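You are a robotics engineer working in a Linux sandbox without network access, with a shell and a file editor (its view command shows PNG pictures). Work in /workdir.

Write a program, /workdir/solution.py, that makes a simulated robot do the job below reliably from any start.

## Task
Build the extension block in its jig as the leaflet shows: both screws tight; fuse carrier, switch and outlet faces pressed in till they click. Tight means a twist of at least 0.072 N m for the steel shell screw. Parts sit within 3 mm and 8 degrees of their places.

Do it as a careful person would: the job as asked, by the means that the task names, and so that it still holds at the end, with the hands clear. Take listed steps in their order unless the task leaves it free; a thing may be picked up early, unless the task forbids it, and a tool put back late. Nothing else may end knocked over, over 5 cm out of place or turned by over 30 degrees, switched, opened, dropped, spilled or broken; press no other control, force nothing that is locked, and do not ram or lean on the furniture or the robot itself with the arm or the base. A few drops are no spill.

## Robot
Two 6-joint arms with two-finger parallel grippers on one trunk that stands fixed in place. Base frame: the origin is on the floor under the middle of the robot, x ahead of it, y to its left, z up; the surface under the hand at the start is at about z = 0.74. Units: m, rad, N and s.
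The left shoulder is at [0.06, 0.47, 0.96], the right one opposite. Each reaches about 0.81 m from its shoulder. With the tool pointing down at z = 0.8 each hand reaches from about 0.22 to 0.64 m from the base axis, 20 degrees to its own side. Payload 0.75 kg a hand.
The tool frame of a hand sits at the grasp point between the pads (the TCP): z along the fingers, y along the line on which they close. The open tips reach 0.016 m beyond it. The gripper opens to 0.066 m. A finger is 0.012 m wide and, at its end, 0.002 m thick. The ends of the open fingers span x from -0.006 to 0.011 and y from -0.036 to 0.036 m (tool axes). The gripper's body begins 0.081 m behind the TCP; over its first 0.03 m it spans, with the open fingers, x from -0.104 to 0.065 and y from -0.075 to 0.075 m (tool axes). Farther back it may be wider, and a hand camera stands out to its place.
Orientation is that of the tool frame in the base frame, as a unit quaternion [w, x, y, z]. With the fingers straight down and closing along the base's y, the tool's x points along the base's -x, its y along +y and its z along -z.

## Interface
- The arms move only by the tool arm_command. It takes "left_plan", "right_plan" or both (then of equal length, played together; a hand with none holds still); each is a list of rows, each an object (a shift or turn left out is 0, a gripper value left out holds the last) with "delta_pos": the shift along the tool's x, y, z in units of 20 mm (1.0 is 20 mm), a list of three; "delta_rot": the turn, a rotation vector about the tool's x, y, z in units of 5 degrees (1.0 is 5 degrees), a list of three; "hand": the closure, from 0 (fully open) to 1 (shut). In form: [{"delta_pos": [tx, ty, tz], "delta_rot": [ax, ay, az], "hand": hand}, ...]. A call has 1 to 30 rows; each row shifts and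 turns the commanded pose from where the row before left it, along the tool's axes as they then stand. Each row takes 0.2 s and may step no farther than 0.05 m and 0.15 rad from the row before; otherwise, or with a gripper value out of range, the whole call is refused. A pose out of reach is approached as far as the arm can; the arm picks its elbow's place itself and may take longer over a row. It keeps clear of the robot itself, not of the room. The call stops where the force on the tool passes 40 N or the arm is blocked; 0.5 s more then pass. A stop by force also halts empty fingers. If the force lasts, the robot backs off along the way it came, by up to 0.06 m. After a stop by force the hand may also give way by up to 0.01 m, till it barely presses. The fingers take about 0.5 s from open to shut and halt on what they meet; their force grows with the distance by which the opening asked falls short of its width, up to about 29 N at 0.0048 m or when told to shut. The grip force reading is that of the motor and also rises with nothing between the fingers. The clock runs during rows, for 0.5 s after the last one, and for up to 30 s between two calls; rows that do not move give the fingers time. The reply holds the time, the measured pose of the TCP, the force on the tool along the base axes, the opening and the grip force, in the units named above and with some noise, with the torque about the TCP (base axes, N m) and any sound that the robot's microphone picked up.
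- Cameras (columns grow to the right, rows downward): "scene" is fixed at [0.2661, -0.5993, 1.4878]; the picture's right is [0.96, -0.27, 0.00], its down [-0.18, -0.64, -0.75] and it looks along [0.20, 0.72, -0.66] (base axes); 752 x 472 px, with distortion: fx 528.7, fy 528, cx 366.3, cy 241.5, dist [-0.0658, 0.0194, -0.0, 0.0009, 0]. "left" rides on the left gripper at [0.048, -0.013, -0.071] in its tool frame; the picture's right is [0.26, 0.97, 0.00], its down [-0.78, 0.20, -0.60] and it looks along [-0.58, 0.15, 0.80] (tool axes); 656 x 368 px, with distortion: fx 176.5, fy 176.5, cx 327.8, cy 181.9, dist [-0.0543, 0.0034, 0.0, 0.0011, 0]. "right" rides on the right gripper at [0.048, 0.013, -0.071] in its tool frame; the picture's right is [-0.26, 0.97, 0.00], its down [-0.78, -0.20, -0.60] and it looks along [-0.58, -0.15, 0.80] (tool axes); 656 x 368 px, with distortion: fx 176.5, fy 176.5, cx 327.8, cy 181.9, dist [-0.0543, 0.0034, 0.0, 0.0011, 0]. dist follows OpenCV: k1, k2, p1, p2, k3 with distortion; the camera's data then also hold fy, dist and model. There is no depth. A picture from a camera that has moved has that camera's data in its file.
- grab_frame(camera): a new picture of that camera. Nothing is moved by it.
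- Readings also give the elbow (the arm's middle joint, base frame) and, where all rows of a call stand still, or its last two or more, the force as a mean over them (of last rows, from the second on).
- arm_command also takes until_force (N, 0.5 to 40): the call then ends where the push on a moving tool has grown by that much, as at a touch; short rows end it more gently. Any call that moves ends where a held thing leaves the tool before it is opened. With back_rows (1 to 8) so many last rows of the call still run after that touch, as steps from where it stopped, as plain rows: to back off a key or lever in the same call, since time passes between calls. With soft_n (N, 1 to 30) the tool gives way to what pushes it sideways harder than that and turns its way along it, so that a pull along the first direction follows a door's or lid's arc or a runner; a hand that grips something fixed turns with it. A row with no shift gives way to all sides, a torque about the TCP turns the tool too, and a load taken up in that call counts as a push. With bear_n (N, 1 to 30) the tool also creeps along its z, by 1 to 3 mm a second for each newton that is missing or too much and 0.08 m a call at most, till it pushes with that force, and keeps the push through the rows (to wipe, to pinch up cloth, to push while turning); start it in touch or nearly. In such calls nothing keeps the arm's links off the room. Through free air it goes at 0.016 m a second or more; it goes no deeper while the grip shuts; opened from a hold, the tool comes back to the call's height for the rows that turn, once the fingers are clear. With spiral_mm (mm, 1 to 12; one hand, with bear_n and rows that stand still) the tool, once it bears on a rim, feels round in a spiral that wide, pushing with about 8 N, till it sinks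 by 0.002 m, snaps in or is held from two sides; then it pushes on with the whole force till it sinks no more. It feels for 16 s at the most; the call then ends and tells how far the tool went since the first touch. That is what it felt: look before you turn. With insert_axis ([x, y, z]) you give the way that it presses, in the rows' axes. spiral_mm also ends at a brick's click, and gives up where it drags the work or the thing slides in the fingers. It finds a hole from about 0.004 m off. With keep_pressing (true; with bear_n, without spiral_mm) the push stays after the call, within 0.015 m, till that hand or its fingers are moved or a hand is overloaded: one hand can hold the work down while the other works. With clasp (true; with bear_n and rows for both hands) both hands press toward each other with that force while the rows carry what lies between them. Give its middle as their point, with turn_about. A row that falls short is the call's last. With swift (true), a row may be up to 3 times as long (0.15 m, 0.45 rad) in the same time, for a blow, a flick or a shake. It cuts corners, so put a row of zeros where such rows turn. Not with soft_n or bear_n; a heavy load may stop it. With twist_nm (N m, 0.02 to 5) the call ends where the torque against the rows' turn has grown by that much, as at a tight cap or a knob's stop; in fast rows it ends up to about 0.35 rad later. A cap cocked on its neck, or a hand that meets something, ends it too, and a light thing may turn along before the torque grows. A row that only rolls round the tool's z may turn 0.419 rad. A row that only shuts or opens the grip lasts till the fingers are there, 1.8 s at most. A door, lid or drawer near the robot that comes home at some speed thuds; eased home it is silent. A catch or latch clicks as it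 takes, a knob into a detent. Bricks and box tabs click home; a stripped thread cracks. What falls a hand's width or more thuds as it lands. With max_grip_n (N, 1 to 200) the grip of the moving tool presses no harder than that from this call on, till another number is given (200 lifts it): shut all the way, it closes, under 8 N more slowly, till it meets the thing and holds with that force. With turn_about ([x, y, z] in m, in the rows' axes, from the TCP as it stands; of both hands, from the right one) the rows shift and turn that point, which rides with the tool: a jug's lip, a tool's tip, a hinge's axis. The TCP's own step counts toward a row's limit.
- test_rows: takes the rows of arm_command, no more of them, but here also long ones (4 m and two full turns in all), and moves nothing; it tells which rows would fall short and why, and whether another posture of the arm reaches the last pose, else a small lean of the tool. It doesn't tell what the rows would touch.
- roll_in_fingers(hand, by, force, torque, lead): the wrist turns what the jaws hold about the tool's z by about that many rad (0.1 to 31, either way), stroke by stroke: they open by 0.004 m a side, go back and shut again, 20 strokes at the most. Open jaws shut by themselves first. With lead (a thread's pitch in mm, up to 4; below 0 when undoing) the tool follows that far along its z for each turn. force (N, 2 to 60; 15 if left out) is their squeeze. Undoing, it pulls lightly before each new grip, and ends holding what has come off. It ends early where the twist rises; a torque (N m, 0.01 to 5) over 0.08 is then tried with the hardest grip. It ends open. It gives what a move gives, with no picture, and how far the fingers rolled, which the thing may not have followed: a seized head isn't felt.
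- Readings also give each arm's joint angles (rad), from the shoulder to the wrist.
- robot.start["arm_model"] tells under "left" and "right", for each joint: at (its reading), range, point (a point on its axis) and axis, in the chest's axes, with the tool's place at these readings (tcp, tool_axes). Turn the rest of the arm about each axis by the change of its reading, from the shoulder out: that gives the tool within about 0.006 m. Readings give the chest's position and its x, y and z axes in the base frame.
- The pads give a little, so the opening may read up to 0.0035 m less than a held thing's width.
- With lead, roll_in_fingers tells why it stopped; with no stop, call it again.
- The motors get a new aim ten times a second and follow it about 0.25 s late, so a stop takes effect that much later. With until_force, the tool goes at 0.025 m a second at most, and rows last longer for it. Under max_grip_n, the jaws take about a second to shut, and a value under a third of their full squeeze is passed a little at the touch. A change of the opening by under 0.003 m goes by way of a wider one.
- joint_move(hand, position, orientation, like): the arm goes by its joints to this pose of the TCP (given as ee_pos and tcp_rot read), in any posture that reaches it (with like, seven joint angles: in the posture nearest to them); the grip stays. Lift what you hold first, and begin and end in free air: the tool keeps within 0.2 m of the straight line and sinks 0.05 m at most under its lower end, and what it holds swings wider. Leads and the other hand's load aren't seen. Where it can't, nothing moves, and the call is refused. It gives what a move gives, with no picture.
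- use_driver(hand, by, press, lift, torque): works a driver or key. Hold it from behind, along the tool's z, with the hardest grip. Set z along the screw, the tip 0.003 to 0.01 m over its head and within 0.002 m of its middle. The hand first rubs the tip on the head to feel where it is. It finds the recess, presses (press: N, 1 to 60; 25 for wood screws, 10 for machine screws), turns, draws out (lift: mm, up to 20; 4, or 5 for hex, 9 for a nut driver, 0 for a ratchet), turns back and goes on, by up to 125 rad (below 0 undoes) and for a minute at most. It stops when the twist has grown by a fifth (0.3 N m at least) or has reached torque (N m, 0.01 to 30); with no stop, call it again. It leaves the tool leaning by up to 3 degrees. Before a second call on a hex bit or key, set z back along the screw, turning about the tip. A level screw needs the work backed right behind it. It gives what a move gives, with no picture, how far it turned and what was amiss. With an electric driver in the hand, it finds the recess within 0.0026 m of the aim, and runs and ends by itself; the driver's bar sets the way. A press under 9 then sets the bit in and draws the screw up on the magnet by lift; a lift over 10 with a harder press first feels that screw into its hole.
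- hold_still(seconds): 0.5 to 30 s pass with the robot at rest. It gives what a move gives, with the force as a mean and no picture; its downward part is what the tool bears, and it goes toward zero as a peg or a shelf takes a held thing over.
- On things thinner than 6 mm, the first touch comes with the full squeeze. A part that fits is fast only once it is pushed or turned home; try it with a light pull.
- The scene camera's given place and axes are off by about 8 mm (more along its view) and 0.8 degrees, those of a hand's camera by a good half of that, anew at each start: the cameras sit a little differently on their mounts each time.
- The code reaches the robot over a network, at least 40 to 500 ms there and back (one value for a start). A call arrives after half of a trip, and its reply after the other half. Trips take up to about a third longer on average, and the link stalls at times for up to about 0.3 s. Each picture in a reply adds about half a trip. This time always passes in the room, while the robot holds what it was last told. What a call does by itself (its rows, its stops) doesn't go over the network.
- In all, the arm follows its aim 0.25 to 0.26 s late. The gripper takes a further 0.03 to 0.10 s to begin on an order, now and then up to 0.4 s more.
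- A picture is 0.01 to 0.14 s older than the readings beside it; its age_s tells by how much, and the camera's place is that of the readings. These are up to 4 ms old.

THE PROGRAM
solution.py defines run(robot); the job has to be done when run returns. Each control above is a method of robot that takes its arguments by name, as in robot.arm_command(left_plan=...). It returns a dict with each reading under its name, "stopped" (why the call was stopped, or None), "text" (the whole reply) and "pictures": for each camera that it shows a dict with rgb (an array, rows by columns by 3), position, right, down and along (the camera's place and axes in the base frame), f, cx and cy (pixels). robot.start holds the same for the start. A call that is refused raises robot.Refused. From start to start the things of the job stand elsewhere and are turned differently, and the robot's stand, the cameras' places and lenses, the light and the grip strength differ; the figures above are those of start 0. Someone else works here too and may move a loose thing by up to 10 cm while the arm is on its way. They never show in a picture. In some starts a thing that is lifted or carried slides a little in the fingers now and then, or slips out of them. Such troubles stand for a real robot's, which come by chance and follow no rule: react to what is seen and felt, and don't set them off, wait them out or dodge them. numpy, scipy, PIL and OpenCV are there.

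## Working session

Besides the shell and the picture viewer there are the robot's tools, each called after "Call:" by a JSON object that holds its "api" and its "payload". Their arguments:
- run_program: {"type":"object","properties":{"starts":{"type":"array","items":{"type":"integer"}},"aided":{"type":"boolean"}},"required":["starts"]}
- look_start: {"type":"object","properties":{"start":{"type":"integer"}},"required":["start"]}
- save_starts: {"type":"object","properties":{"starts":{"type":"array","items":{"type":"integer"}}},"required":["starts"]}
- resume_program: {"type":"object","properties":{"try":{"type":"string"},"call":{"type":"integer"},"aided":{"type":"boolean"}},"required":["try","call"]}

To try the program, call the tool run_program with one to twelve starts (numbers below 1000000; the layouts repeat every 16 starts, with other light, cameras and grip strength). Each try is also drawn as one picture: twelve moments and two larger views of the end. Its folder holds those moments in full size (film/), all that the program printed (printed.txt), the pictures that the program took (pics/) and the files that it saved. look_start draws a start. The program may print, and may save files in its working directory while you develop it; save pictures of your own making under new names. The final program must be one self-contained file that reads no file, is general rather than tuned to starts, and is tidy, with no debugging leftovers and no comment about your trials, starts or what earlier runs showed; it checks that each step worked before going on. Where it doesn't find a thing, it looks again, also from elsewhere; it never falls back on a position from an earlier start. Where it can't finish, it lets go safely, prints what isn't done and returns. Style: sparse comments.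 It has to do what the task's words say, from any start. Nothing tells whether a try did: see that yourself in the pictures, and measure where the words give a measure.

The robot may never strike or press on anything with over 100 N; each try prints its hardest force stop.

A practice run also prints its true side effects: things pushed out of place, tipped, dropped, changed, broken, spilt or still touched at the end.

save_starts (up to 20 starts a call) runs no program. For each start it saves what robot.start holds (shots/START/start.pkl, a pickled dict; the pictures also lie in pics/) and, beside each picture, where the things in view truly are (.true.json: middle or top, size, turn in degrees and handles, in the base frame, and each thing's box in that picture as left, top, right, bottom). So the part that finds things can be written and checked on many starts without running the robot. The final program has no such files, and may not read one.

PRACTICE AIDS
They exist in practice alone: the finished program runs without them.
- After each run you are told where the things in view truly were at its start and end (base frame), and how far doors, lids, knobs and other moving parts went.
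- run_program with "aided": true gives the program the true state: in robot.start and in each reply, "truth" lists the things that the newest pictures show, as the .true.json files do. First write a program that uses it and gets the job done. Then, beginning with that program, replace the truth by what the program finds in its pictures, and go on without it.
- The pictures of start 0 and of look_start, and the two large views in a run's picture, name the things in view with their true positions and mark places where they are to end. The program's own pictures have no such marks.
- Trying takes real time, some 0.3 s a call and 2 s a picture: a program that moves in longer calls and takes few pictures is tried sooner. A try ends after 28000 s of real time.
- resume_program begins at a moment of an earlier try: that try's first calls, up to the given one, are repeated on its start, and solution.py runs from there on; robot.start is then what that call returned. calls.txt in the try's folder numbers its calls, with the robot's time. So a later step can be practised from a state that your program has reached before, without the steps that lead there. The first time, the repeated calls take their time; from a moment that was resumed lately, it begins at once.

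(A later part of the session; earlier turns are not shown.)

```bash
cd /workdir; cat src/20_vision.py src/30_room.py
```

```text
# ---------------------------------------------------------------- pictures

class View:
    """One picture with the camera's pose T; range is how far (level, mm) each pixel sees, 0 on the fingers."""

    def __init__(self, picture, T):
        self.rgb, self.T = picture['rgb'], T
        self.K = np.array([[picture['f'], 0, picture['cx']], [0, picture['fy'], picture['cy']], [0, 0, 1]])
        self.dist = np.array(picture['dist'], float)
        self.range = np.full(self.rgb.shape[:2], 9999, np.int16)
        self.cache = {}

    def project(self, points):
        c = (np.asarray(points) - self.T[:3, 3]) @ self.T[:3, :3]
        depth = np.maximum(c[..., 2], .3 * norm(c))
        x, y = c[..., 0] / depth, c[..., 1] / depth
        r = x * x + y * y
        k1, k2, p1, p2, k3 = self.dist
        g = 1 + r * (k1 + r * (k2 + r * k3))
        return np.stack([self.K[0, 0] * (x * g + 2 * p1 * x * y + p2 * (r + 2 * x * x)) + self.K[0, 2],
                         self.K[1, 1] * (y * g + p1 * (r + 2 * y * y) + 2 * p2 * x * y) + self.K[1, 2]], -1)

    def rays(self, pixels):
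        flat = cv2.undistortPointsIter(np.array(pixels, float).reshape(-1, 1, 2), self.K, self.dist, None, None,
                                       (3, 20, 1e-7)).reshape(-1, 2)
        return unit(np.c_[flat, np.ones(len(flat))] @ self.T[:3, :3].T)

    def sees(self, points, uv=None):
        offset = np.asarray(points) - self.T[:3, 3]
        uv = self.project(points) if uv is None else uv
        (u, v), (rows, columns) = np.moveaxis(uv, -1, 0), self.range.shape
        inside = (u > 3) & (u < columns - 4) & (v > 3) & (v < rows - 4) & (offset @ self.T[:3, 2] > .33 * norm(offset))
        reach = self.range[((v + .5) * inside).astype(int), ((u + .5) * inside).astype(int)]
        return inside & (np.hypot(offset[..., 0], offset[..., 1]) < reach * MM)

    def channel(self, name):
        if name not in self.cache:
            self.cache[name] = CHANNELS[name](self).astype(np.float32)
        return self.cache[name]

    def gradient(self, name, blur):
        if (name, blur) not in self.cache:
            image = cv2.GaussianBlur(self.channel(name), (0, 0), blur)
            self.cache[name, blur] = [np.atleast_3d(g) * blur for g in np.gradient(image, axis=(1, 0))]
        return self.cache[name, blur]


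def greenness(view):
    rgb = cv2.GaussianBlur(view.rgb.astype(np.float32), (0, 0), .8)
    return np.clip((rgb[..., 1] - rgb[..., 0]) / (rgb[..., 1] + rgb[..., 0] + 20), -.1, .12) * 2


CHANNELS = {
    'colour': lambda view: np.sqrt(view.rgb / np.float32(255) + .02),
    'log': lambda view: np.log(view.rgb.mean(2) + 60),
    'green': greenness,
}


def sample(image, uv, how=cv2.INTER_CUBIC):
    uv = uv.astype(np.float32)
    return cv2.remap(image, uv[..., 0], uv[..., 1], how, borderMode=cv2.BORDER_REPLICATE)


def edge_peaks(image, uv, normal, span, polarity):
    """Offsets and strengths of the edges met along each normal; a known polarity damps the others."""
    steps = np.arange(-span - 1, span + 1.01, .5)
    line = uv[:, None] + steps[None, :, None] * normal[:, None]
    along = normal[:, None, ::-1] * [1, -1]
    profile = np.atleast_3d(sum(sample(image, line + k * along) for k in (-1, 0, 1)) / 3)
    change = profile[:, 2:] - profile[:, :-2]
    g = np.sqrt((change ** 2).mean(2)) * np.where(change.mean(2) * polarity[:, None] < 0, .15, 1)
    before, middle, after = g[:, :-2], g[:, 1:-1], g[:, 2:]
    peak = (middle >= before) & (middle > after)
    return steps[2:-2] + peak * .25 * (after - before) / np.maximum(2 * middle - after - before, 1e-6), middle * peak


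def edge_terms(view, shape, T, edges, span, pivot):
    """For each edge sample: how the pose moves it in the picture, the peaks near it, and its weight."""
    points = apply(T, edges.points)
    uv = view.project(points)
    slope = np.stack([view.project(points + 1e-5 * axis) - uv for axis in (X, Y, Z)], 1) * 1e5
    along = np.einsum('nk,nkj->nj', edges.spans @ T[:3, :3].T, slope)
    normal = unit(along[:, ::-1] * [1, -1])
    push = np.einsum('nkj,nj->nk', slope, normal)
    sign = np.where((push * (edges.side @ T[:3, :3].T)).sum(1) < 0, -1, 1)[:, None]
    offsets, strengths = edge_peaks(view.channel(shape.channel), uv, normal * sign, span, edges.shade * shape.polar)
    return np.c_[push, np.cross(points - pivot, push)] * sign, offsets, strengths, np.minimum(norm(along) / 3, 1)


def pull_to_edges(terms, span, prior, moved):
    """The step that best takes the samples to their peaks, its certainty, and each sample's support."""
    J, offsets, strengths, length = (np.concatenate(part) for part in zip(*terms))
    appeal = strengths ** 2.5 / (strengths ** 2 + .03 ** 2)
    step = np.zeros(len(prior))
    for scale in np.geomspace(span * .7, max(.4, span * .25), 6):
        pull = appeal * np.exp(-.5 * ((offsets - (J @ step)[:, None]) / scale) ** 2)
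        total = pull.sum(1)
        support = length * total / (total + .08)
        weighted = J * (support / (3 * scale ** 2))[:, None]
        info = weighted.T @ J
        step = np.linalg.solve(info + prior, weighted.T @ ((pull * offsets).sum(1) / (total + 1e-9)) - prior @ moved)
    return step, Record(info=info, score=support.sum() / length.sum(), count=length.sum())


def certainty(spread, axes=np.eye(3)):
    """spread: a pose's doubt in mm and degrees along the axes."""
    frame = np.kron(np.eye(2), axes)
    return frame @ np.diag(1 / (np.array(spread) * np.repeat([MM, DEG], 3)) ** 2) @ frame.T


def fit(shapes, T, views, spread, spans=(5, 3, 2, 1.5), axes=np.eye(3), pivot=(0, 0, 0)):
    """Moves shapes that share a pose onto the pictures' edges; they turn about the pivot, a point of theirs."""
    start, result = T @ pose(p=pivot), Record(T=T, score=0, info=np.zeros((6, 6)), count=0)
    for k, span in enumerate(spans):
        if k % 3 == 0:
            seen = [(view, shape, edges) for view in views for shape in shapes for edges in [shape.edges(T, view)]
                    if len(edges.points) > 5]
        if seen:
            centre = T @ pose(p=pivot)
            terms = [edge_terms(view, shape, T, edges, span, centre[:3, 3]) for view, shape, edges in seen]
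            step, result = pull_to_edges(terms, span, certainty(spread, axes), gap(start, centre))
            result.T = T = nudged(T, step, centre[:3, 3])
    return result


def lattice(reach, step):
    return np.array(list(itertools.product(*[np.arange(-(r // step), r // step + 1) * step for r in reach]))) * MM


def edge_match(shape, T, views, shifts, blur=1., most=120):
    """How well the shape's edges lie on the pictures' edges, for each of the shifts."""
    total, weight = np.zeros(len(shifts)), 1e-9
    for view in views:
        edges = shape.edges(T, view)
        if len(edges.points) < 6:
            continue
        few = slice(None, None, 1 + len(edges.points) // most)
        points = apply(T, edges.points[few])
        uv = view.project(points)
        along = view.project(points + edges.spans[few] @ T[:3, :3].T) - uv
        length = norm(along) * few.step
        normal = unit(along[:, ::-1] * [1, -1])
        aside = view.project(points + .1 * MM * unit(edges.side[few]) @ T[:3, :3].T) - uv
        nx, ny = (normal * np.sign((aside * normal).sum(1))[:, None]).T[..., None].astype(np.float32)
        moved = view.project((points + shifts[:, None]).astype(np.float32))
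        gx, gy = (np.atleast_3d(sample(g, moved, cv2.INTER_LINEAR)) for g in view.gradient(shape.channel, blur))
        across, aslant = gx * nx + gy * ny, gx * ny - gy * nx
        strength = np.maximum(np.sqrt((across ** 2).mean(2)) - np.sqrt((aslant ** 2).mean(2)), 0)
        if shape.polar:
            strength *= across.mean(2) * edges.shade[few] >= 0
        total += strength / (strength + .015) @ length
        weight += length.sum()
    return total / weight


class Hidden:
    """A shape without the edges that lie behind the screens, each a shape and its pose."""

    def __init__(self, shape, screens):
        self.shape, self.screens, self.channel, self.polar = shape, screens, shape.channel, shape.polar

    def edges(self, T, view):
        edges = self.shape.edges(T, view)
        for screen, U in self.screens:
            origin = apply(inv(U), view.T[:3, 3])
            rays = apply(inv(U) @ T, edges.points) - origin
            if len(rays):
                keep = screen.cast(origin, unit(rays))[0] > norm(rays) - .0015
                edges = Record(**{name: values[keep] for name, values in vars(edges).items()})
        return edges


class FingerOutline:
    channel, polar = 'log', True

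    def __init__(self, width):
        rows = [np.c_[np.linspace(a, b, n), np.tile(np.r_[unit(b - a) * 4, np.cross(Y, unit(b - a)) * turn], (n, 1))]
                for sign in (-1, 1) for *ends, n, turn in FINGER_LINES for a, b in [on_finger(ends, sign, width)]]
        self.rows = np.vstack(rows) * MM

    def edges(self, T, view):
        rows = self.rows[view.sees(apply(T, self.rows[:, :3]))]
        return Record(points=rows[:, :3], spans=rows[:, 3:6], side=rows[:, 6:], shade=np.ones(len(rows)))


def find_mount(views, width):
    """Where the camera truly sits on the hand, from the fingers' outline; the views hold its given place."""
    fingers, shifts = FingerOutline(width), lattice((13, 13, 13), 1.5)
    match = edge_match(fingers, np.eye(4), views, shifts, 2.) - (norm(shifts) / .08) ** 2
    found = fit([fingers], pose(p=shifts[match.argmax()]), views, (3, 3, 3, .3, .3, .3), (6, 4, 3, 2, 2))
    return inv(found.T) @ views[0].T, found.score


def hand_mask(view, mount, width):
    fingers = Shape([on_finger(solid, sign, width) for sign in (-1, 1) for solid in FINGER], step=100)
    rows, columns = view.range.shape
    pixels = np.mgrid[1.5:rows:4, 1.5:columns:4][::-1].reshape(2, -1).T
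    hit = fingers.cast(mount[:3, 3], view.rays(pixels) @ view.T[:3, :3] @ mount[:3, :3].T)[0] < 9
    soft = cv2.resize(hit.reshape(rows // 4, columns // 4).astype(np.float32), (columns, rows))
    return (cv2.GaussianBlur(soft, (0, 0), 2.5) < .1) * np.int16(9999)


# ---------------------------------------------------------------- what the arms must keep clear of

def finger_points():
    points = []
    for back in (0, 3, 7, 12, 18, 26, 36, 48, 62, 78):
        slope = min(back, 72)
        points += list(fill((-1.3 - .36 * slope, 8.3 + .26 * slope), (.1 * slope, min(2.4 + .44 * slope, 26)),
                            (16 - back, 16 - back), 5 + back / 4))
    return np.array(points)


FINGER_POINTS = finger_points()
HAND_POINTS = np.vstack([fill((-26, 26), (-62, 62), (-100, -84), 18), fill((30, 60), (-22, 22), (-100, -76), 16),
                         fill((-104, -62), (-19, 19), (-125, -96), 14), fill((-60, 28), (-26, 26), (-150, -105), 24)])


@functools.lru_cache(200)
def hand_points(width):
    return np.vstack([on_finger(FINGER_POINTS, sign, width) for sign in (-1, 1)] + [HAND_POINTS]) * MM


def block(frame, x, y, z, radius=0, name=''):
    """A box given by its ranges in the frame (mm), grown by the radius."""
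    low, high = np.array([x, y, z], float).T
    return Record(T=frame @ pose(p=(low + high) / 2 * MM), half=(high - low) / 2 * MM, radius=radius * MM, name=name)


def around(frame, points, name=''):
    return block(frame, *zip(points.min(0), points.max(0)), name=name)


def driver(frame, x, y):
    return [block(frame, (x, x), (y, y), (122, 196), 17, 'driver'), block(frame, (x, x), (y, y), (58, 120), 4, 'driver'),
            around(frame, box(x, y, 30, 30, 0, 58), 'driver')]


STAND = block(np.eye(4), (-300, 175), (-700, 700), (0, 860), name='stand')
TALL = ('bench', 'leaflet', 'driver', 'stand')


class Obstacles:
    def __init__(self, blocks):
        self.blocks, self.nearby = blocks, {}
        self.R = np.hstack([b.T[:3, :3] for b in blocks]).astype(np.float32)
        self.origin = np.hstack([b.T[:3, 3] @ b.T[:3, :3] for b in blocks]).astype(np.float32)
        self.half = np.hstack([b.half for b in blocks]).astype(np.float32)
        self.radius = np.array([b.radius for b in blocks], np.float32)

    def near(self, point, reach):
        key = tuple((point / .04).round())
        if key not in self.nearby:
            close = self.distances(np.array([key]) * .04)[0] < reach
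            self.nearby[key] = Obstacles([b for b, keep in zip(self.blocks, close) if keep or b.name in TALL])
        return self.nearby[key]

    def distances(self, points):
        """From each point to each block; below zero inside."""
        d = (np.abs(points.astype(np.float32) @ self.R - self.origin) - self.half).reshape(len(points), -1, 3)
        outside = np.maximum(d, 0)
        inside = np.minimum(np.maximum(np.maximum(d[..., 0], d[..., 1]), d[..., 2]), 0)
        return np.sqrt(np.einsum('nbk,nbk->nb', outside, outside)) + inside - self.radius

    def arm_clearance(self, side, q, points):
        T, elbow, wrist, _ = chain(side, q)
        links = np.vstack([np.linspace(elbow, wrist, 13), np.linspace(wrist, wrist + .06 * T[:3, 2], 4)])
        return min(self.distances(apply(T, points)).min(), self.distances(links).min() - .033)

    def hide(self, eye, points):
        """Whether a block stands between the eye and each point."""
        steps = np.linspace(.12, .9, 14)[:, None, None]
        between = (points + (eye - points) * steps).reshape(-1, 3)
        return (self.distances(between).min(1) < 0).reshape(len(steps), -1).any(0)
```

```bash
cd /workdir; cat src/40_arm.py src/50_survey.py
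```

```text
# ---------------------------------------------------------------- one arm

class Trouble(Exception):
    """A step did not work out; the caller retries."""


class Lost(Trouble):
    """The part is not where it was thought to be."""


OPEN = .066
STIFFNESS = np.array([65, 200, 200, 40, 200, 13])
PARKED = {side: pose(downward(np.pi), [.27, sign * .47, 1.09]) for side, sign in (('left', 1), ('right', -1))}


def quaternion_pose(position, q):
    w, v = q[0], np.array(q[1:], float)
    return pose(rot(unit(v) * 2 * np.arctan2(norm(v), w)), position)


def camera_pose(picture):
    u, _, vt = np.linalg.svd(np.array([picture['right'], picture['down'], picture['along']]).T)
    return pose(u @ vt, picture['position'])


def between(A, B, step, turn=.08):
    """Poses on the straight way from A to B, without A."""
    way = gap(A, B)
    n = int(max(1, np.ceil(norm(way[:3]) / step), np.ceil(norm(way[3:]) / turn)))
    return [nudged(A, way * k / n) for k in range(1, n + 1)]


class Arm:
    """Poses are true ones: the readings plus the joint offsets that the calibration finds."""

    def __init__(self, robot, side):
        self.robot, self.side, self.sounds = robot, side, []
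        self.offset = self.usual_offset = np.zeros(6)
        self.read(robot.start)
        self.aim, self.goal = self.read_pose, self.q
        self.heading = self.slack = self.lag = np.zeros(6)
        self.opening, self.part = OPEN, None
        self.picture = robot.start['pictures'][side]
        self.given_mount = inv(self.read_pose) @ camera_pose(self.picture)
        self.mount = self.seen_mount = self.given_mount
        self.masks, self.mat_colour = {}, None

    def read(self, reply):
        self.reply = reply
        self.read_pose = quaternion_pose(reply[self.side + '_ee_pos'], reply[self.side + '_tcp_rot'])
        self.width = reply[self.side + '_gripper_width']
        self.sounds += re.findall(r'snap|pop|crack', ' '.join(re.findall(r'heard: .*', reply['text'])))

    @property
    def q(self):
        return inverse(self.side, self.read_pose) + self.offset

    @property
    def T(self):
        return forward(self.side, self.q)

    def correct(self, offset):
        self.goal, self.offset = self.goal - self.offset + offset, offset

    def points(self):
        load = [apply(inv(self.part.grip), self.part.kind.skin)] if self.part else []
        return np.vstack([hand_points(self.opening), *load])

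    def friction(self, q):
        """How far each joint's command has to lead it."""
        reach = np.hypot(*(chain(self.side, q)[2] - SHOULDER[self.side])[:2])
        band = .003 + .02 * reach
        return np.array([0, .005 - band, -.0065, 0, 0, 0]) + self.heading * [.0046, band, .0065, .0035, .003, .006]

    def send(self, aims, hand=None, **options):
        """Plays commanded poses; returns why the arm stopped early, if it did."""
        steps = []
        for T in aims:
            steps += between(steps[-1] if steps else self.aim, T, .047, .145)
        for first in range(0, len(steps), 30):
            rows = []
            for T in steps[first:first + 30]:
                move, self.aim = inv(self.aim) @ T, T
                rows.append({'delta_pos': (move[:3, 3] / .02).tolist(), 'delta_rot': (rotvec(move) / (5 * DEG)).tolist()})
                if hand is not None:
                    rows[-1]['hand'] = float(hand)
            self.read(self.robot.arm_command(**{self.side + '_plan': rows}, **options))
            if self.reply['stopped']:
                self.aim, self.goal = self.read_pose, self.q
                return self.reply['stopped']
            if 'out of reach' in self.reply['text']:
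                self.aim, self.goal = self.command(self.q), self.q
                return 'out of reach'

    def command(self, q, push=(0, 0, 0)):
        """The pose to ask for: each joint is led by its friction and by the force to be exerted."""
        lead = jacobian(self.side, q, forward(self.side, q)[:3, 3])[:3].T @ push / STIFFNESS
        return forward(self.side, q - self.offset + self.friction(q) + self.lag + lead)

    def play(self, path, opening=None, force=(0, 0, 0), **options):
        aims = []
        for q in path:
            self.slack = np.clip(self.slack + (q - self.goal) / 5e-4, -1, 1)
            self.heading, self.goal = np.where(np.abs(self.slack) == 1, self.slack, self.heading), q
            aims.append(self.command(q, force))
        if opening is not None:
            self.opening = opening
        return self.send(aims, None if opening is None else 1 - opening / OPEN, **options)

    def move(self, *poses, step=.012, fine=False, **options):
        return self.play(self.line(*poses, step=step, fine=fine), **options)

    def stay(self, rows, **options):
        return self.play([self.goal] * rows, **options)

    def settle(self):
        """Goes on from where the arm is; the waist rests in the middle of its friction."""
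        self.goal = self.q
        self.heading, self.slack = self.heading * [0, 1, 1, 1, 1, 1], self.slack * [0, 1, 1, 1, 1, 1]

    def relax(self):
        """Goes on from where the arm is, with all joints in the middle of their friction, where none creeps."""
        self.goal = self.q
        self.heading = self.slack = np.zeros(6)

    def reset(self):
        """The commanded pose drifts and cannot be read; after a move by the joints it is the measured one."""
        self.relax()
        self.lag = np.zeros(6)
        T = self.read_pose
        self.read(self.robot.joint_move(hand=self.side, position=T[:3, 3].tolist(),
                                        orientation=np.roll(Rotation.from_matrix(T[:3, :3]).as_quat(), 1).tolist(),
                                        like=list(self.reply[self.side + '_joint angles'])))
        self.aim, self.goal = self.read_pose, self.q

    def trim(self):
        """Learns from how far the free arm has missed its goal."""
        self.lag = np.clip(self.lag + (self.goal - self.q) * [0, .8, .6, .6, .6, .6], -.02, .02)
        self.settle()

    def feel_down(self, most):
        """Sinks in small steps until the hand no longer follows; tells whether it met something."""
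        heights = [self.T[2, 3]]
        for _ in range(round(most / .002) + 2):
            self.move(shifted(forward(self.side, self.goal), -.002 * Z), fine=True)
            heights.append(self.T[2, 3])
            if len(heights) > 2 and heights[-3] - heights[-1] < .0011:
                note('   felt', (np.diff(heights) * 1e3).round(1))  #D
                return True

    def without_waist(self, T):
        """T swung about the fingertips into the arm's present plane, since the waist only moves in jerks."""
        tips, wrist, waist = apply(T, .022 * Z), apply(T, -HAND * Z), self.goal[0]
        for _ in range(2):
            swing = level(waist + np.pi / 2) @ (wrist - SHOULDER[self.side]) / (wrist - tips)[2]
            T = nudged(T, np.r_[0, 0, 0, level(waist) * swing], tips)
            wrist = apply(T, -HAND * Z)
        return T

    def line(self, *poses, step=.012, fine=False, start=None):
        ends = [forward(self.side, self.goal) if start is None else start]
        ends += [self.without_waist(T) if fine else T for T in poses]
        return [inverse(self.side, T) for a, b in zip(ends, ends[1:]) for T in between(a, b, step)]

    def sweep(self, q0, q1, step=.012):
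        """The straight way in joint space, without its start."""
        probes = [forward(self.side, q) for q in np.linspace(q0, q1, 5)]
        steps = np.array([gap(a, b) for a, b in zip(probes, probes[1:])])
        n = int(np.ceil(4 * max(norm(steps[:, :3]).max(), norm(steps[:, 3:]).max() * .15, 1e-6) / step))
        return np.linspace(q0, q1, n + 1)[1:]

    def raised(self, q, height):
        T = forward(self.side, q)
        T[2, 3] = max(T[2, 3], height)
        inward = unit((SHOULDER[self.side] - T[:3, 3]) * [1, 1, 0])
        for pull in np.arange(0, .2, .01):
            if inverse(self.side, shifted(T, inward * pull))[2] > .6:
                break
        return np.clip(inverse(self.side, shifted(T, inward * pull)), LOWEST, HIGHEST)

    def route(self, goal, obstacles, margin):
        """Joint positions between which the straight ways to the goal are free, or None."""
        points, start = self.points(), self.goal
        ends = [(obstacles.arm_clearance(self.side, q, points), forward(self.side, q)[:3, 3]) for q in (start, goal)]

        def free(q):
            tip = forward(self.side, q)[:3, 3]
            need = min(margin, *(clearance - .002 + .1 * norm(tip - end) for clearance, end in ends))
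            return obstacles.arm_clearance(self.side, q, points) > need

        def clear(*way):
            return all(free(q) for a, b in zip(way, way[1:]) for path in [self.sweep(a, b)]
                       for k in (2, 0, 1, 3) for q in path[k::4])

        low = max(end[2] for _, end in ends)
        for via in [[]] + [[self.raised(start, z), self.raised(goal, z)] for z in (low + .025, .88, .94, 1.02) if z > low]:
            if clear(start, *via, goal):
                return [start, *via, goal]
        trees = [[start]], [[goal]]
        for k in range(500):
            own, other = trees[k % 2], trees[1 - k % 2]
            way = own[RANDOM.integers(len(own))]
            step = (RANDOM.normal(size=6) + [0, 0, 1, 0, 0, 0]) * [.04, .04, .04, .2, .2, .4] * RANDOM.uniform(.2, 1.3)
            q = inverse(self.side, nudged(forward(self.side, way[-1]), step))
            if allowed(q) and norm(q - way[-1]) < 1.5 and clear(way[-1], q):
                own.append(way + [q])
                rest = min(other, key=lambda end: norm(end[-1] - q) - 5 * forward(self.side, end[-1])[2, 3])
                if clear(q, rest[-1]):
                    way = (own[-1] + rest[::-1])[::1 - 2 * (k % 2)]
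                    for i in range(len(way) - 2, 0, -1):
                        if clear(way[i - 1], way[i + 1]):
                            del way[i]
                    return way

    def paced(self, way, obstacles):
        """One joint position for each row; slow where there is little room."""
        points, rows = self.points(), []
        for a, b in zip(way, way[1:]):
            path = np.vstack([a, self.sweep(a, b)])
            poses = [forward(self.side, q) for q in path]
            steps = np.array([gap(P, Q) for P, Q in zip(poses, poses[1:])])
            speed = np.clip([.7 * obstacles.arm_clearance(self.side, q, points) for q in path[1:]], .012, .036)
            time = np.r_[0, np.cumsum(np.maximum(norm(steps[:, :3]), norm(steps[:, 3:]) * .27) / speed + 1e-6)]
            ticks = np.linspace(0, time[-1], int(time[-1]) + 2)[1:]
            rows += [a + (b - a) * share for share in np.interp(ticks, time, np.linspace(0, 1, len(time)))] + [b]
        return rows

    def look(self):
        self.picture = self.robot.grab_frame(camera=self.side)['pictures'][self.side]
        return self.view()

    def view(self):
        view = View(self.picture, np.eye(4))
        view.arm, view.width = self, self.width
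        view.read_q = inverse(self.side, camera_pose(self.picture) @ inv(self.given_mount))
        self.locate(view)
        key = round(self.width / MM)
        if key not in self.masks:
            self.masks[key] = hand_mask(view, self.seen_mount, key * MM)
        view.range = self.masks[key]
        return view

    def locate(self, view):
        view.tool = forward(self.side, view.read_q + self.offset)
        view.T = view.tool @ self.mount

    def find_camera(self, pictures):
        self.seen_mount, score = find_mount([View(p, self.given_mount) for p in pictures], self.width)
        self.mount, self.masks = self.seen_mount, {}
        return score


# ---------------------------------------------------------------- finding the board, calibrating, looking around

USUAL_JIG = at(550, 20, 752, -90 * DEG)
AREA = ((-320, 320), (-285, 190))
DOUBT = np.r_[np.tile([.025] * 3 + [.06] * 3 + [.0006] * 3 + [.004] * 3, 2), .1, .1, .002, .1]


def find_mat(view):
    """The jig's pose from one picture, without more than a rough idea of where it stands."""
    cell = 8
    xs, ys = np.arange(-520, 521, cell), np.arange(-380, 301, cell)
    ground = np.stack([*np.meshgrid(xs, ys), np.zeros((len(ys), len(xs)))], -1) * MM
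    fits = []
    for yaw in np.arange(-12, 13, 4) * DEG:
        frame = USUAL_JIG @ at(yaw=yaw)
        points = apply(frame, ground)
        green = np.where(sample(view.channel('green'), view.project(points)) > .06, 1., -1.) * view.sees(points)
        inner, outer = (cv2.boxFilter(green, -1, ((MAT[2] + rim) // cell | 1, (MAT[3] + rim) // cell | 1), normalize=False)
                        for rim in (0, 80))
        score = (3 * inner - 2 * outer) - 1e3 * (norm(ground - [0, MAT[1] * MM, 0]) > .2)
        row, column = np.unravel_index(score.argmax(), score.shape)
        fits.append((score.max(), frame @ at(xs[column], ys[row] - MAT[1])))
    results = []
    for _, T in sorted(fits, key=lambda f: -f[0])[:3]:
        results.append(fit([MAT_SHAPE], T, [view], (25, 25, 15, 4, 4, 4), (24, 18, 12, 8, 5, 3)))
    return max(results, key=lambda r: r.score)


class Survey:
    """Keeps the arms calibrated against the board and plans where to look from."""

    def __init__(self, robot):
        self.arms = {side: Arm(robot, side) for side in SHOULDER}
        self.jig = self.home = USUAL_JIG
        self.views, self.solution = [], np.zeros(len(DOUBT))

    def furniture(self, sunk=0):
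        home, jig = self.home, self.jig
        leaflet = home @ pose(rot(-X * 30 * DEG), np.array([0, 128, -BOARD_THICKNESS]) * MM)
        return ([STAND, block(home, (-900, 900), (-300, 500), (-100, -BOARD_THICKNESS - sunk), name='bench'),
                 block(leaflet, (-245, 245), (0, 30), (0, 300), name='leaflet'),
                 block(leaflet, (250, 830), (-10, 30), (0, 300), name='leaflet'),
                 block(leaflet, (-800, -320), (-20, 30), (0, 300), name='leaflet'),
                 block(home, (312, 850), (-170, 80), (-12, 0), name='neighbour'),
                 block(home, (350, 850), (-170, 80), (0, 40), name='neighbour'),
                 block(home, (-770, -330), (-150, 50), (-12, 0), name='neighbour'),
                 block(home, (-770, -348), (-150, 50), (0, 42), name='neighbour'),
                 around(jig, box(*BOARD, -20, -sunk), 'board')]
                + driver(home, 334, 24) + driver(jig, 237, -107)
                + [around(jig, solid, 'fixture') for solid in STOPS + FIXTURES[:2]])

    def obstacles(self):
        return Obstacles(self.furniture() + [block(self.jig, (-300, 330), (-280, 130), (0, 35))])

    def go(self, arm, goal, opening=None, margin=.02):
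        for other in self.arms.values():
            if other is not arm and norm(other.T[:3, 3] - PARKED[other.side][:3, 3]) > .05:
                self.travel(other, inverse(other.side, PARKED[other.side]), None, margin)
        self.travel(arm, goal, opening, margin)

    def travel(self, arm, goal, opening, margin):
        arm.correct(arm.usual_offset)
        obstacles = self.obstacles()
        way = arm.route(goal, obstacles, margin)
        if way is None:
            raise Trouble('no free way')
        arm.lag = np.zeros(6)
        if arm.play(arm.paced(way, obstacles), opening):
            raise Trouble('the arm was stopped on its way')

    def adopt(self, x):
        """x: joint offsets, camera mounts and the jig's pose, each in units of its doubt."""
        self.solution, x = x, x * DOUBT
        for arm, own in zip(self.arms.values(), x[:24].reshape(2, 12)):
            arm.usual_offset, arm.mount = own[:6], nudged(arm.seen_mount, own[6:], .016 * Z)
            arm.correct(arm.usual_offset)
        self.jig = self.home = nudged(USUAL_JIG, np.r_[x[24:27], 0, 0, x[27]])
        for view in self.views:
            view.arm.locate(view)

    def slopes(self):
        """How the jig moves, as each view has it, with the calibration's unknowns."""
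        x, jig, cameras, columns = self.solution, self.jig, [view.T for view in self.views], []
        for change in np.eye(len(x)) * .01:
            self.adopt(x + change)
            columns.append([gap(jig, T @ inv(view.T) @ self.jig) * 100 for T, view in zip(cameras, self.views)])
        self.adopt(x)
        return np.transpose(columns, (1, 2, 0))

    def calibrate(self, spans):
        """Brings the mat's and the lower shell's edges into place in all views at once."""
        slopes = self.slopes()
        for span in spans:
            terms = []
            for view, slope in zip(self.views, slopes):
                for shape in [MAT_SHAPE] + [LOWER] * (span < 7):
                    edges = shape.edges(self.jig, view)
                    if len(edges.points) > 5:
                        J, *rest = edge_terms(view, shape, self.jig, edges, span, self.jig[:3, 3])
                        terms.append((J @ slope, *rest))
            self.adopt(self.solution + pull_to_edges(terms, span, np.eye(len(DOUBT)) * 4, self.solution)[0])

    def start_from(self, view, jig):
        """Makes the calibration agree with the jig as the newest view shows it."""
        seen, weight = inv(view.T) @ jig, certainty((1, 1, 1, .5, .5, .5))
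        for _ in range(3):
            slopes = self.slopes()
            info = np.eye(len(DOUBT)) + sum(slope.T @ weight @ slope for slope in slopes)
            pull = slopes[-1].T @ weight @ gap(self.jig, view.T @ seen)
            self.adopt(self.solution + np.linalg.solve(info, pull - self.solution))

    def first_look(self, arm):
        sign = np.sign(SHOULDER[arm.side][1])
        for x, y, z, yaw, pitch in ((.44, .13, 1.05, 0, -25), (.4, .05, 1.08, 0, -35), (.36, .15, 1.08, 180, 0),
                                    (.45, .2, 1.08, -40, -30)):
            goal = inverse(arm.side, pose(downward(sign * yaw * DEG, pitch * DEG), [x, sign * y, z]))
            self.go(arm, goal, OPEN)
            pictures = [arm.picture]
            arm.look()
            arm.find_camera(pictures + [arm.picture])
            view = arm.view()
            found = find_mat(view)
            if found.score > .5:
                self.views.append(view)
                self.start_from(view, found.T)
                return self.calibrate((6, 4, 3))
        raise Trouble('the work board was not found')

    def sight(self, arm, q, points, obstacles):
        """Pixels per millimetre with which the camera would show each point."""
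        view = View(arm.picture, forward(arm.side, q) @ arm.mount)
        view.range = arm.masks[min(arm.masks, key=lambda key: abs(key * MM - arm.opening))]
        offset = view.T[:3, 3] - points
        sharp = view.K[0, 0] * MM / norm(offset) * np.sqrt(np.maximum(unit(offset)[:, 2], 0)) * view.sees(points)
        good = sharp > 0
        if good.any():
            sharp[good] *= ~obstacles.hide(view.T[:3, 3], points[good])
        return sharp

    def viewpoints(self, arm, targets, distances, count, margin):
        """Random free arm positions that have one of the targets in view."""
        obstacles, points, found = self.obstacles(), arm.points(), []
        for _ in range(40 * count):
            R = rot(level(RANDOM.uniform(0, 360) * DEG) * RANDOM.uniform(0, 38) * DEG)
            R = R @ downward(RANDOM.uniform(0, 360) * DEG)
            eye = arm.mount[:3, 3] + unit(Z + X * RANDOM.uniform(-.3, .1)) * RANDOM.uniform(*distances)
            q = inverse(arm.side, pose(R, targets[RANDOM.integers(len(targets))] - R @ eye))
            if allowed(q) and q[2] > .6 and q[4] > .5 and obstacles.arm_clearance(arm.side, q, points) > margin:
                found.append(q)
                if len(found) == count:
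                    break
        return found

    def tour(self, arm, points, count, distances, screens, margin):
        """Goes to the places that show the points best, each from more than one side; yields at each."""
        options = self.viewpoints(arm, points, distances, 20 + 18 * count, margin)
        if not options:
            return
        sights = np.minimum([self.sight(arm, q, points, screens) for q in options], .136 / distances[0]) ** 2
        sides = unit(np.array([(forward(arm.side, q) @ arm.mount)[:3, 3] for q in options]) - points.mean(0))
        best, fresh, chosen = np.zeros((2, len(points))), np.ones(len(options)), []
        for _ in range(min(count, len(options))):
            gain = (np.maximum(sights - best[0], 0) + .6 * (np.clip(sights, best[1], best[0]) - best[1]) + .1 * sights)
            k = np.argmax((gain.sum(1) + 1e-6) * fresh)
            chosen.append(options[k])
            best = np.sort(np.vstack([best, sights[k]]), 0)[:0:-1]
            fresh *= np.minimum(norm(sides - sides[k]) / .6, 1)
        while chosen:
            q = chosen.pop(int(np.argmin([norm((q - arm.goal) * [3, 3, 2, 1, 1, 1]) for q in chosen])))
            try:
                self.go(arm, q, OPEN, .85 * margin)
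            except Trouble:
                continue
            yield

    def tour_half(self, arm):
        xs, ys = (np.arange(low + 20, high, 40) for low, high in AREA)
        points = apply(self.home, np.array([[x, y, 0] for x in xs for y in ys]) * MM)
        mine = norm(points - SHOULDER[arm.side]) < norm(points - SHOULDER[arm.side] * [1, -1, 1]) + .05
        drivers = Obstacles([b for b in self.furniture() if b.name == 'driver'])
        return self.tour(arm, points[mine], 7, (.16, .32), drivers, .04)

    def scan(self):
        """Looks at the whole work area from several sides with both hands, calibrating on the way."""
        for arm in self.arms.values():
            self.first_look(arm)
            for done, _ in enumerate(self.tour_half(arm)):
                self.views.append(arm.look())
                self.calibrate((16, 10, 6) if done < 3 else (8, 4))
        self.calibrate((4, 3, 2, 1.5))
```

```bash
cd /workdir; cat src/55_finding.py
```

```text
# ---------------------------------------------------------------- finding the parts

# Red over green, blue over green and brightness, as logarithms relative to the mat: their means and spreads.
COLOURS = {
    'mat': ((0, 0, 0), (.045, .035, .45)),
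    'bench': ((.26, -.02, .35), (.035, .027, .25)),
    'wood': ((.42, -.27, .1), (.08, .07, .4)),
    'white': ((.23, .02, .72), (.035, .027, .17)),
    'grey': ((.21, .07, -.2), (.04, .035, .33)),
    'slate': ((.23, .06, -.65), (.035, .03, .17)),
    'black': ((.17, .03, -1.1), (.09, .08, .3)),
    'red': ((1.2, -.05, -.5), (.3, .1, .5)),
    'blue': ((-.25, .45, -.1), (.17, .1, .5)),
    'pink': ((.44, .06, .45), (.06, .04, .35)),
    'brass': ((.33, -.65, -.6), (.1, .17, .5)),
}
SURE = .85


def tints(view):
    logs = cv2.GaussianBlur(np.log(view.rgb + np.float32(8)), (0, 0), .6)
    raw = cv2.transform(logs, np.array([[1, -1, 0], [0, -1, 1], [1 / 3] * 3]))
    few = raw[::3, ::3][view.range[::3, ::3] > 0]
    if view.arm.mat_colour is None:
        view.arm.mat_colour = np.median(few[(few[:, 0] < -.07) & (few[:, 1] < .05)], 0)
    mat = few[(np.abs(few - view.arm.mat_colour) < (.06, .06, .6)).all(1)]
    return raw - (np.median(mat, 0) if len(mat) > 300 else view.arm.mat_colour)


def spots(view, tint):
    """How much each pixel differs from nearly all of a ring around it, as a screw's do."""
    rows, columns = np.indices(view.range.shape, np.float32)
    drop = sum(k * w for k, w in zip(((columns - view.K[0, 2]) / view.K[0, 0], (rows - view.K[1, 2]) / view.K[1, 1], 1),
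                                     -view.T[2, :3]))
    radius = np.clip(view.K[0, 0] * .0105 * drop / (view.T[2, 3] - USUAL_JIG[2, 3]), 3, 40).astype(np.float32)
    scaled = tint / np.float32([.1, .06, .17])
    differences = []
    for angle in np.arange(12) * 30 * DEG:
        other = cv2.remap(scaled, columns + radius * float(np.cos(angle)), rows + radius * float(np.sin(angle)),
                          cv2.INTER_LINEAR, borderMode=cv2.BORDER_REPLICATE)
        differences.append(cv2.transform((other - scaled) ** 2, np.ones((1, 3))))
    third = np.partition(np.dstack(differences), 2)[..., 2]
    return third / (third + .7) / (1 + ((tint[..., 0] - .21) / .14) ** 4 + ((tint[..., 1] - .03) / .1) ** 4)


def chance(view, colours):
    """A picture of how likely each pixel has one of the colours, from 0 to 255."""
    if 'mat' not in view.cache:
        tint = tints(view)
        odds = {name: 1 / (1 + cv2.transform((tint - np.float32(mean)) ** 2, np.array([spread]) ** -2.) / 6) ** 4
                for name, (mean, spread) in COLOURS.items()}
        total = sum(odds.values()) + 1e-5
        view.cache.update({name: (255 * part / total).astype(np.uint8) for name, part in odds.items()})
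    if colours == ['steel'] and 'steel' not in view.cache:
        view.cache['steel'] = (255 * spots(view, tints(view))).astype(np.uint8)
    return sum(view.cache[name] for name in colours)


def masked(view, solids, behind=False):
    """The view with the given convex solids blanked out, or only what lies behind them."""
    view = copy.copy(view)
    view.range = view.range.copy()
    for points in solids:
        offset = points - view.T[:3, 3]
        if (offset @ view.T[:3, 2] > .33 * norm(offset)).any():
            hull, cover = cv2.convexHull(view.project(points).round().astype(np.int32)), np.zeros(view.range.shape, np.uint8)
            cv2.polylines(cv2.fillConvexPoly(cover, hull, 1), [hull], True, 1, 3)
            np.minimum(view.range, np.int16(behind * norm(offset.mean(0)[:2]) / MM), view.range, where=cover > 0)
    return view


def presence(kind, views, points):
    """How well the views agree that each point (an array of rows and columns) has the kind's colour."""
    total, weight = 0, 2.5
    for view in views:
        uv = view.project(points)
        near = view.sees(points, uv) * .32 / norm(points - view.T[:3, 3]) ** 2
        total = total + near * sample(chance(view, kind.colours), uv, cv2.INTER_LINEAR) / 255
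        weight = weight + near
    return total / weight


def peaks(kind, image, cell):
    """Where a map of the kind's colour looks like the kind seen from above."""
    if kind is not UPPER:
        return cv2.GaussianBlur(image, (0, 0), .15 * kind.size / cell)
    best = 0
    for yaw in np.arange(0, 360, 6) * DEG:
        kernel = np.zeros((65, 65))
        for points, sign in (kind.inner, 1), (kind.outer, -1):
            index = (points @ rot(Z * yaw).T / cell).round().astype(int) + 32
            np.add.at(kernel, (index[:, 1], index[:, 0]), sign / len(points))
        best = np.maximum(best, cv2.filter2D(cv2.GaussianBlur(image, (0, 0), .8), -1, kernel))
    return best


def agreement(kind, T, views):
    """How much more of the kind's colour lies within its outline than around it; likewise for its patch."""
    sums = np.zeros((4, 2))
    for view in views:
        ray = unit(apply(T, kind.middle) - view.T[:3, 3])
        u = unit(np.cross(ray, T[:3, np.argmax(kind.high - kind.low)] + 1e-3))
        axes = np.array([u, np.cross(ray, u)])
        flat = (kind.outer @ T[:3, :3].T) @ axes.T
        grid = np.stack(np.meshgrid(*np.linspace(flat.min(0), flat.max(0), 36).T), -1).reshape(-1, 2)
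        points = apply(T, kind.middle) + grid @ axes
        points = points[view.sees(points)]
        if len(points) < 30:
            continue
        origin = apply(inv(T), view.T[:3, 3])
        rays = unit(apply(inv(T), points) - origin)
        depth = kind.shape.cast(origin, rays)[0]
        uv, weight = view.project(points)[None], norm(origin) ** -2
        groups = [(depth < 9, depth == 9, kind.colours)]
        if kind.patch:
            hits = (origin + rays * depth[:, None]) / MM
            on = ((hits > kind.patch[0].min(0)) & (hits < kind.patch[0].max(0))).all(1)
            groups.append((on, ~on & (depth < 9), kind.patch[1]))
        for k, (inside, outside, colours) in enumerate(groups):
            values = sample(chance(view, colours), uv, cv2.INTER_LINEAR)[0] / 255
            sums[2 * k:2 * k + 2] += [[weight * values[where].sum(), weight * where.sum()] for where in (inside, outside)]
    means = sums[:, 0] / (sums[:, 1] + 1e-9)
    return means[0] - means[1], means[2] - means[3]


def inside_board(points):
    """How far each point (jig frame) lies within the board's outline."""
    return (np.array(BOARD[2:]) / 2 * MM - np.abs(points[..., :2] - np.array(BOARD[:2]) * MM)).min(-1)


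def flat_poses(kind):
    if kind is SCREW:
        return [np.eye(3), rot(Y * 81.5 * DEG), rot(Y * np.pi)]
    sides = [rot(X * np.pi / 2), rot(Y * np.pi / 2)] + [rot(-X * np.pi / 2), rot(-Y * np.pi / 2)] * (kind is SLEEVE)
    return [np.eye(3), rot(X * np.pi)] + sides[:{FACE: 0, UPPER: 0, STRIP: 1}.get(kind, 4)]


class Finder(Survey):
    def __init__(self, robot):
        super().__init__(robot)
        self.parts = []

    def resting(self, kind, R, spots):
        """The heights of a part's middle at which it touches the board or the bench."""
        rims = np.vstack([fill(*zip(solid.min(0), solid.max(0)), 14 if kind.size < .1 else 30) for solid in
                          kind.shape.solids]) * MM if kind is not SCREW else kind.shape.corners
        points = (rims - kind.middle) @ np.swapaxes(R, -1, -2) + (spots * [1, 1, 0])[..., None, :]
        ground = self.jig[2, 3] - BOARD_THICKNESS * MM * (inside_board(apply(inv(self.jig), points)) < .0025)
        return (ground - points[..., 2]).max(-1)

    def guesses(self, kind, views, spot, loose):
        """Poses near the spot that fill the space of the kind's colour, found by random climbing."""
        cell = np.clip(kind.size / 50, .0015, .004)
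        reach = .62 * kind.size + .014
        low = np.r_[spot[:2] - reach, self.jig[2, 3] - .013]
        shape = (np.array([2 * reach, 2 * reach, .08 if loose else .058]) / cell).astype(int)
        cells = low + cell * np.moveaxis(np.indices(shape), 0, -1)
        volume = presence(kind, views, cells.reshape(shape[0], -1, 3)).reshape(shape)
        probes = np.vstack([kind.inner, kind.outer])
        weights = np.r_[np.full(len(kind.inner), 1 / len(kind.inner)), np.full(len(kind.outer), -1 / len(kind.outer))]

        def rate(R, p):
            rest = self.resting(kind, R, p)
            p[..., 2] = np.maximum(p[..., 2], rest) if loose else rest
            index = np.clip((probes @ np.swapaxes(R, -1, -2) + (p - low)[..., None, :]) / cell + .5, 0, shape - 1)
            return volume[tuple(np.moveaxis(index.astype(int), -1, 0))] @ weights

        def turns(vectors):
            return Rotation.from_rotvec(vectors.reshape(-1, 3)).as_matrix().reshape(*vectors.shape, 3)

        flats = flat_poses(kind)
        tips = flats + [np.eye(3)] * 2 + flats[1:] * loose
        sector = np.tile(np.arange(4), len(tips))
        tilting = np.repeat(np.arange(len(tips)) >= len(flats), 4)
        lean = np.c_[tilting, tilting, 0 * tilting][:, None] * min(.45, .025 / kind.size)
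        size = (len(sector), 70, 3)
        R = (turns(RANDOM.normal(size=size) * lean)
             @ turns(Z * (sector[:, None, None] + RANDOM.random(size)[..., :1]) * np.pi / 2) @ np.repeat(tips, 4, 0)[:, None])
        p = spot + RANDOM.normal(size=size) * (.003 + .06 * kind.size)
        for scale in np.geomspace(1, .1, 10):
            score = rate(R, p)
            pick = np.arange(len(R)), score.argmax(1)
            R, p, score = R[pick], p[pick], score[pick]
            noise = RANDOM.normal(size=(2, len(R), 24, 3)) * scale * (np.arange(24) > 0)[:, None]
            found = sorted(zip(score, tilting, R, p), key=lambda entry: .03 * entry[1] - entry[0])
            R = turns(noise[0] * (lean * .5 + Z * min(.35, .03 / kind.size))) @ R[:, None]
            p = p[:, None] + noise[1] * (.003 + .03 * kind.size)
        poses = []
        for score, tilted, R, p in found:
            T = pose(R, p - R @ kind.middle)
            if score > max(.7 * found[0][0], .05) and not any(
                    norm(gap(T, other @ twin)[3:]) < .25 and flat != tilted for other, flat in poses for twin in kind.twins):
                poses.append((T, not tilted))
        return poses[:8]

    def weigh(self, kind, T, flat, views, spread=None):
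        """Fits a guess to the edges and rates it."""
        spread = spread or ((3, 3, .6, .3, .3, 8) if flat else (3, 3, 2, 8, 8, 8))
        found = fit([kind.shape], T, views, spread, (3, 2, 1.5), pivot=kind.middle)
        found.colour, patch = agreement(kind, found.T, views)
        found.flat = flat
        found.worth = (found.score + .7 * found.colour + .3 * patch + .04 * flat + .02 * np.round(found.T[2, 2]))
        return found

    def identify(self, kind, views, spot, loose=False):
        points = spot + lattice([kind.size * .4 / MM] * 2 + [0], kind.size * .4 / MM)
        sights = [view.sees(points).mean() ** 2 / norm(view.T[:3, 3] - spot) for view in views]
        views = [views[k] for k in np.argsort(sights)[::-1] if sights[k] > .1][:7]
        fits = [self.weigh(kind, T, flat, views[:4]) for T, flat in self.guesses(kind, views, spot, loose)] if views else []
        return max(fits, key=lambda found: found.worth, default=None)

    def screened(self, kind, views, others):
        """The views without what could be taken for the kind."""
        solids = [solid for part in others for solid in part.solids() if part.kind is kind or kind in (SLEEVE, SCREW)]
        if kind in (UPPER, SLEEVE, SCREW):
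            solids += [apply(self.jig, solid * MM) for solid in (slab(220, 56, 6, 0, 18), box(-100, 0, 10, 10, 0, 27),
                                                                 box(79, 0, 10, 10, 0, 27))]
        tall = [apply(frame, solid * MM) for frame, x, y in ((self.jig, 237, -107), (self.home, 334, 24))
                for solid in (box(x, y, 30, 30, 0, 58), box(x, y, 32, 32, 108, 208))]
        return [masked(masked(view, solids), tall, True) for view in views]

    def detect(self, kind, views, others, count, loose=False, margin=-12):
        """The likeliest parts of a kind in the views, the best first."""
        cell = 2 if kind is SCREW else 4
        xs, ys = (np.arange(low - margin, high + margin, cell) for low, high in AREA)
        ground = apply(self.home, np.stack([*np.meshgrid(xs, ys), np.zeros((len(ys), len(xs)))], -1) * MM)
        ground[..., 2] -= BOARD_THICKNESS * MM * (inside_board(apply(inv(self.jig), ground)) < 0)
        views, found = self.screened(kind, views, others), []
        heights = {SCREW: (.004, .017), UPPER: (.011, .022)}.get(kind, (.012,)) + (.025, .034) * loose
        layers = [peaks(kind, presence(kind, views, ground + Z * h), cell * MM) for h in heights]
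        score, layer = np.max(layers, 0), np.argmax(layers, 0)
        walls = Obstacles([b for b in self.furniture() if b.name in ('leaflet', 'neighbour')])
        for _ in range(count + 10):
            peak = np.unravel_index(score.argmax(), score.shape)
            spot = ground[peak] + Z * heights[layer[peak]]
            if score[peak] < .05 or sum(f.worth > .95 for f in found) >= count or len(found) > count + 3:
                break
            score[norm(ground - ground[peak]) < .008 + .25 * kind.size] = 0
            best = self.identify(kind, views, spot, loose) if walls.distances(spot[None]).min() > 0 else None
            if best:
                found.append(best)
                views = [masked(view, Part(kind, best.T).solids()) for view in views] if best.worth > .75 else views
                score[norm((ground - apply(best.T, kind.middle))[..., :2]) < .5 * kind.size * (best.worth > .75)] = 0
        return sorted(found, key=lambda f: -f.worth)

    def shell(self):
        return CLOSED if any(part.kind is UPPER and part.seat is not None for part in self.parts) else LOWER

    def look(self, arm, exact=False, again=False):
        """A close picture, in which the board, or the shell alone, tells where the hand truly is."""
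        view = arm.look()
        if arm.part:
            arm.part.T = view.tool @ inv(arm.part.grip)
        clear = [masked(view, [solid for part in self.parts if part.kind is not UPPER or part.seat is None
                               for solid in part.solids()])]
        shell, pivot, T = self.shell(), apply(inv(self.jig), apply(view.tool, .02 * Z)), self.jig
        exact = exact and len(shell.edges(T, clear[0]).points) > 150
        if not (exact and again):
            T = fit([MAT_SHAPE], T, clear, (2, 2, 1.2, .25, .25, .25), (8, 5), pivot=pivot).T
            found = fit([MAT_SHAPE, shell], T, clear, (1.5, 1.5, 1, .2, .2, .2), (4, 3, 2), pivot=pivot)
            T = found.T
        if exact:
            shifts = lattice((2, 2, 1) if again else (6, 6, 2), 1)
            T = shifted(T, shifts[(edge_match(shell, T, clear, shifts, 1., 200) - (norm(shifts) / .04) ** 2).argmax()])
            found = fit([shell], T, clear, (2, 2, 2, .6, .6, .6), (3, 2, 1.5, 1.5, 1.2), pivot=pivot)
            T = found.T
        arm.correct(wrap(inverse(arm.side, self.jig @ inv(T) @ view.tool) - view.read_q))
        before = view.tool  #D
        arm.locate(view)
        note('   look', found.score, int(found.count), (gap(before, view.tool) * 1e3).round(1))  #D
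        picture(view, [(MAT_SHAPE, self.jig), (shell, self.jig)], 'look')  #D
        return view

    def inspect(self, spot, reach, count, distances):
        """Pictures of a spot's surroundings from several sides."""
        arm = min(self.arms.values(), key=lambda arm: norm(spot - SHOULDER[arm.side]))
        points = np.r_[spot[:2], self.jig[2, 3] + .008] + lattice((reach, reach, 0), reach / 2)
        screens = Obstacles([b for b in self.obstacles().blocks if b.name in ('driver', 'shell', 'neighbour')])
        return [self.look(arm) for _ in self.tour(arm, points, count, distances, screens, .03)]

    def find(self, part, views=(), spots=None):
        """Looks for a part until close pictures confirm it: where it was, then around there, then everywhere."""
        kind, views, loose = part.kind, list(views), not views
        others = [other for other in self.parts if other is not part]
        spots, tried, best = [part.centre] if spots is None else list(spots), [], None
        for scope in 'near', 'wide', 'wide', None:
            for spot in spots:
                close = self.inspect(spot, 400 * kind.size + 8, 3, (.12 + .3 * kind.size, .17 + .3 * kind.size))
                found = self.identify(kind, self.screened(kind, close, others), spot, loose)
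                note('  find', kind.name, scope, found and (found.worth, found.score, found.colour), found and DEV.robot.err(kind, found.T))  #D
                [picture(view, [(kind.shape, found.T)], 'find') for view in close if found]  #D
                if found and found.worth > SURE:
                    return part.place(found.T)
                best = found if found and (best is None or found.worth > best.worth) else best
                views, tried = views + close, tried + [spot]
            if scope == 'near':
                views += self.inspect(part.centre, 120, 3, (.17, .28))
            elif scope:
                views = [self.look(arm) for arm in self.arms.values() for _ in self.tour_half(arm)]
            spots = [apply(found.T, kind.middle) for found in self.detect(kind, views, others, 1, loose, 0)] if scope else []
            spots = [spot for spot in spots if scope == 'wide' or all(norm(spot - old) > .008 for old in tried)][:2]
        if best is None or best.worth < .6:
            raise Trouble(f'the {kind.name} was not found')
        part.place(best.T)

    def take_stock(self):
        doubts = []
        for kind in FACE, FUSE, SWITCH, STRIP, UPPER, SLEEVE, SCREW:
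            count = len(kind.seats)
            found = self.detect(kind, self.views, self.parts, count)
            spare = [apply(f.T, kind.middle) for f in found[count:count + 2]]
            for k in range(count):
                part = Part(kind, found[k].T if k < len(found) else self.jig @ at(0, -110))
                self.parts.append(part)
                note('stock', kind.name, k < len(found) and (round(found[k].worth, 2), found[k].flat), DEV.robot.err(kind, part.T))  #D
                if k >= len(found) or found[k].worth < 1 or part.T[2, 2] < .7:
                    doubts.append((part, [part.centre] + spare))
        for view in self.views:
            view.cache.clear()
        for part, spots in doubts:
            self.find(part, self.views, spots)
        self.views = []
```

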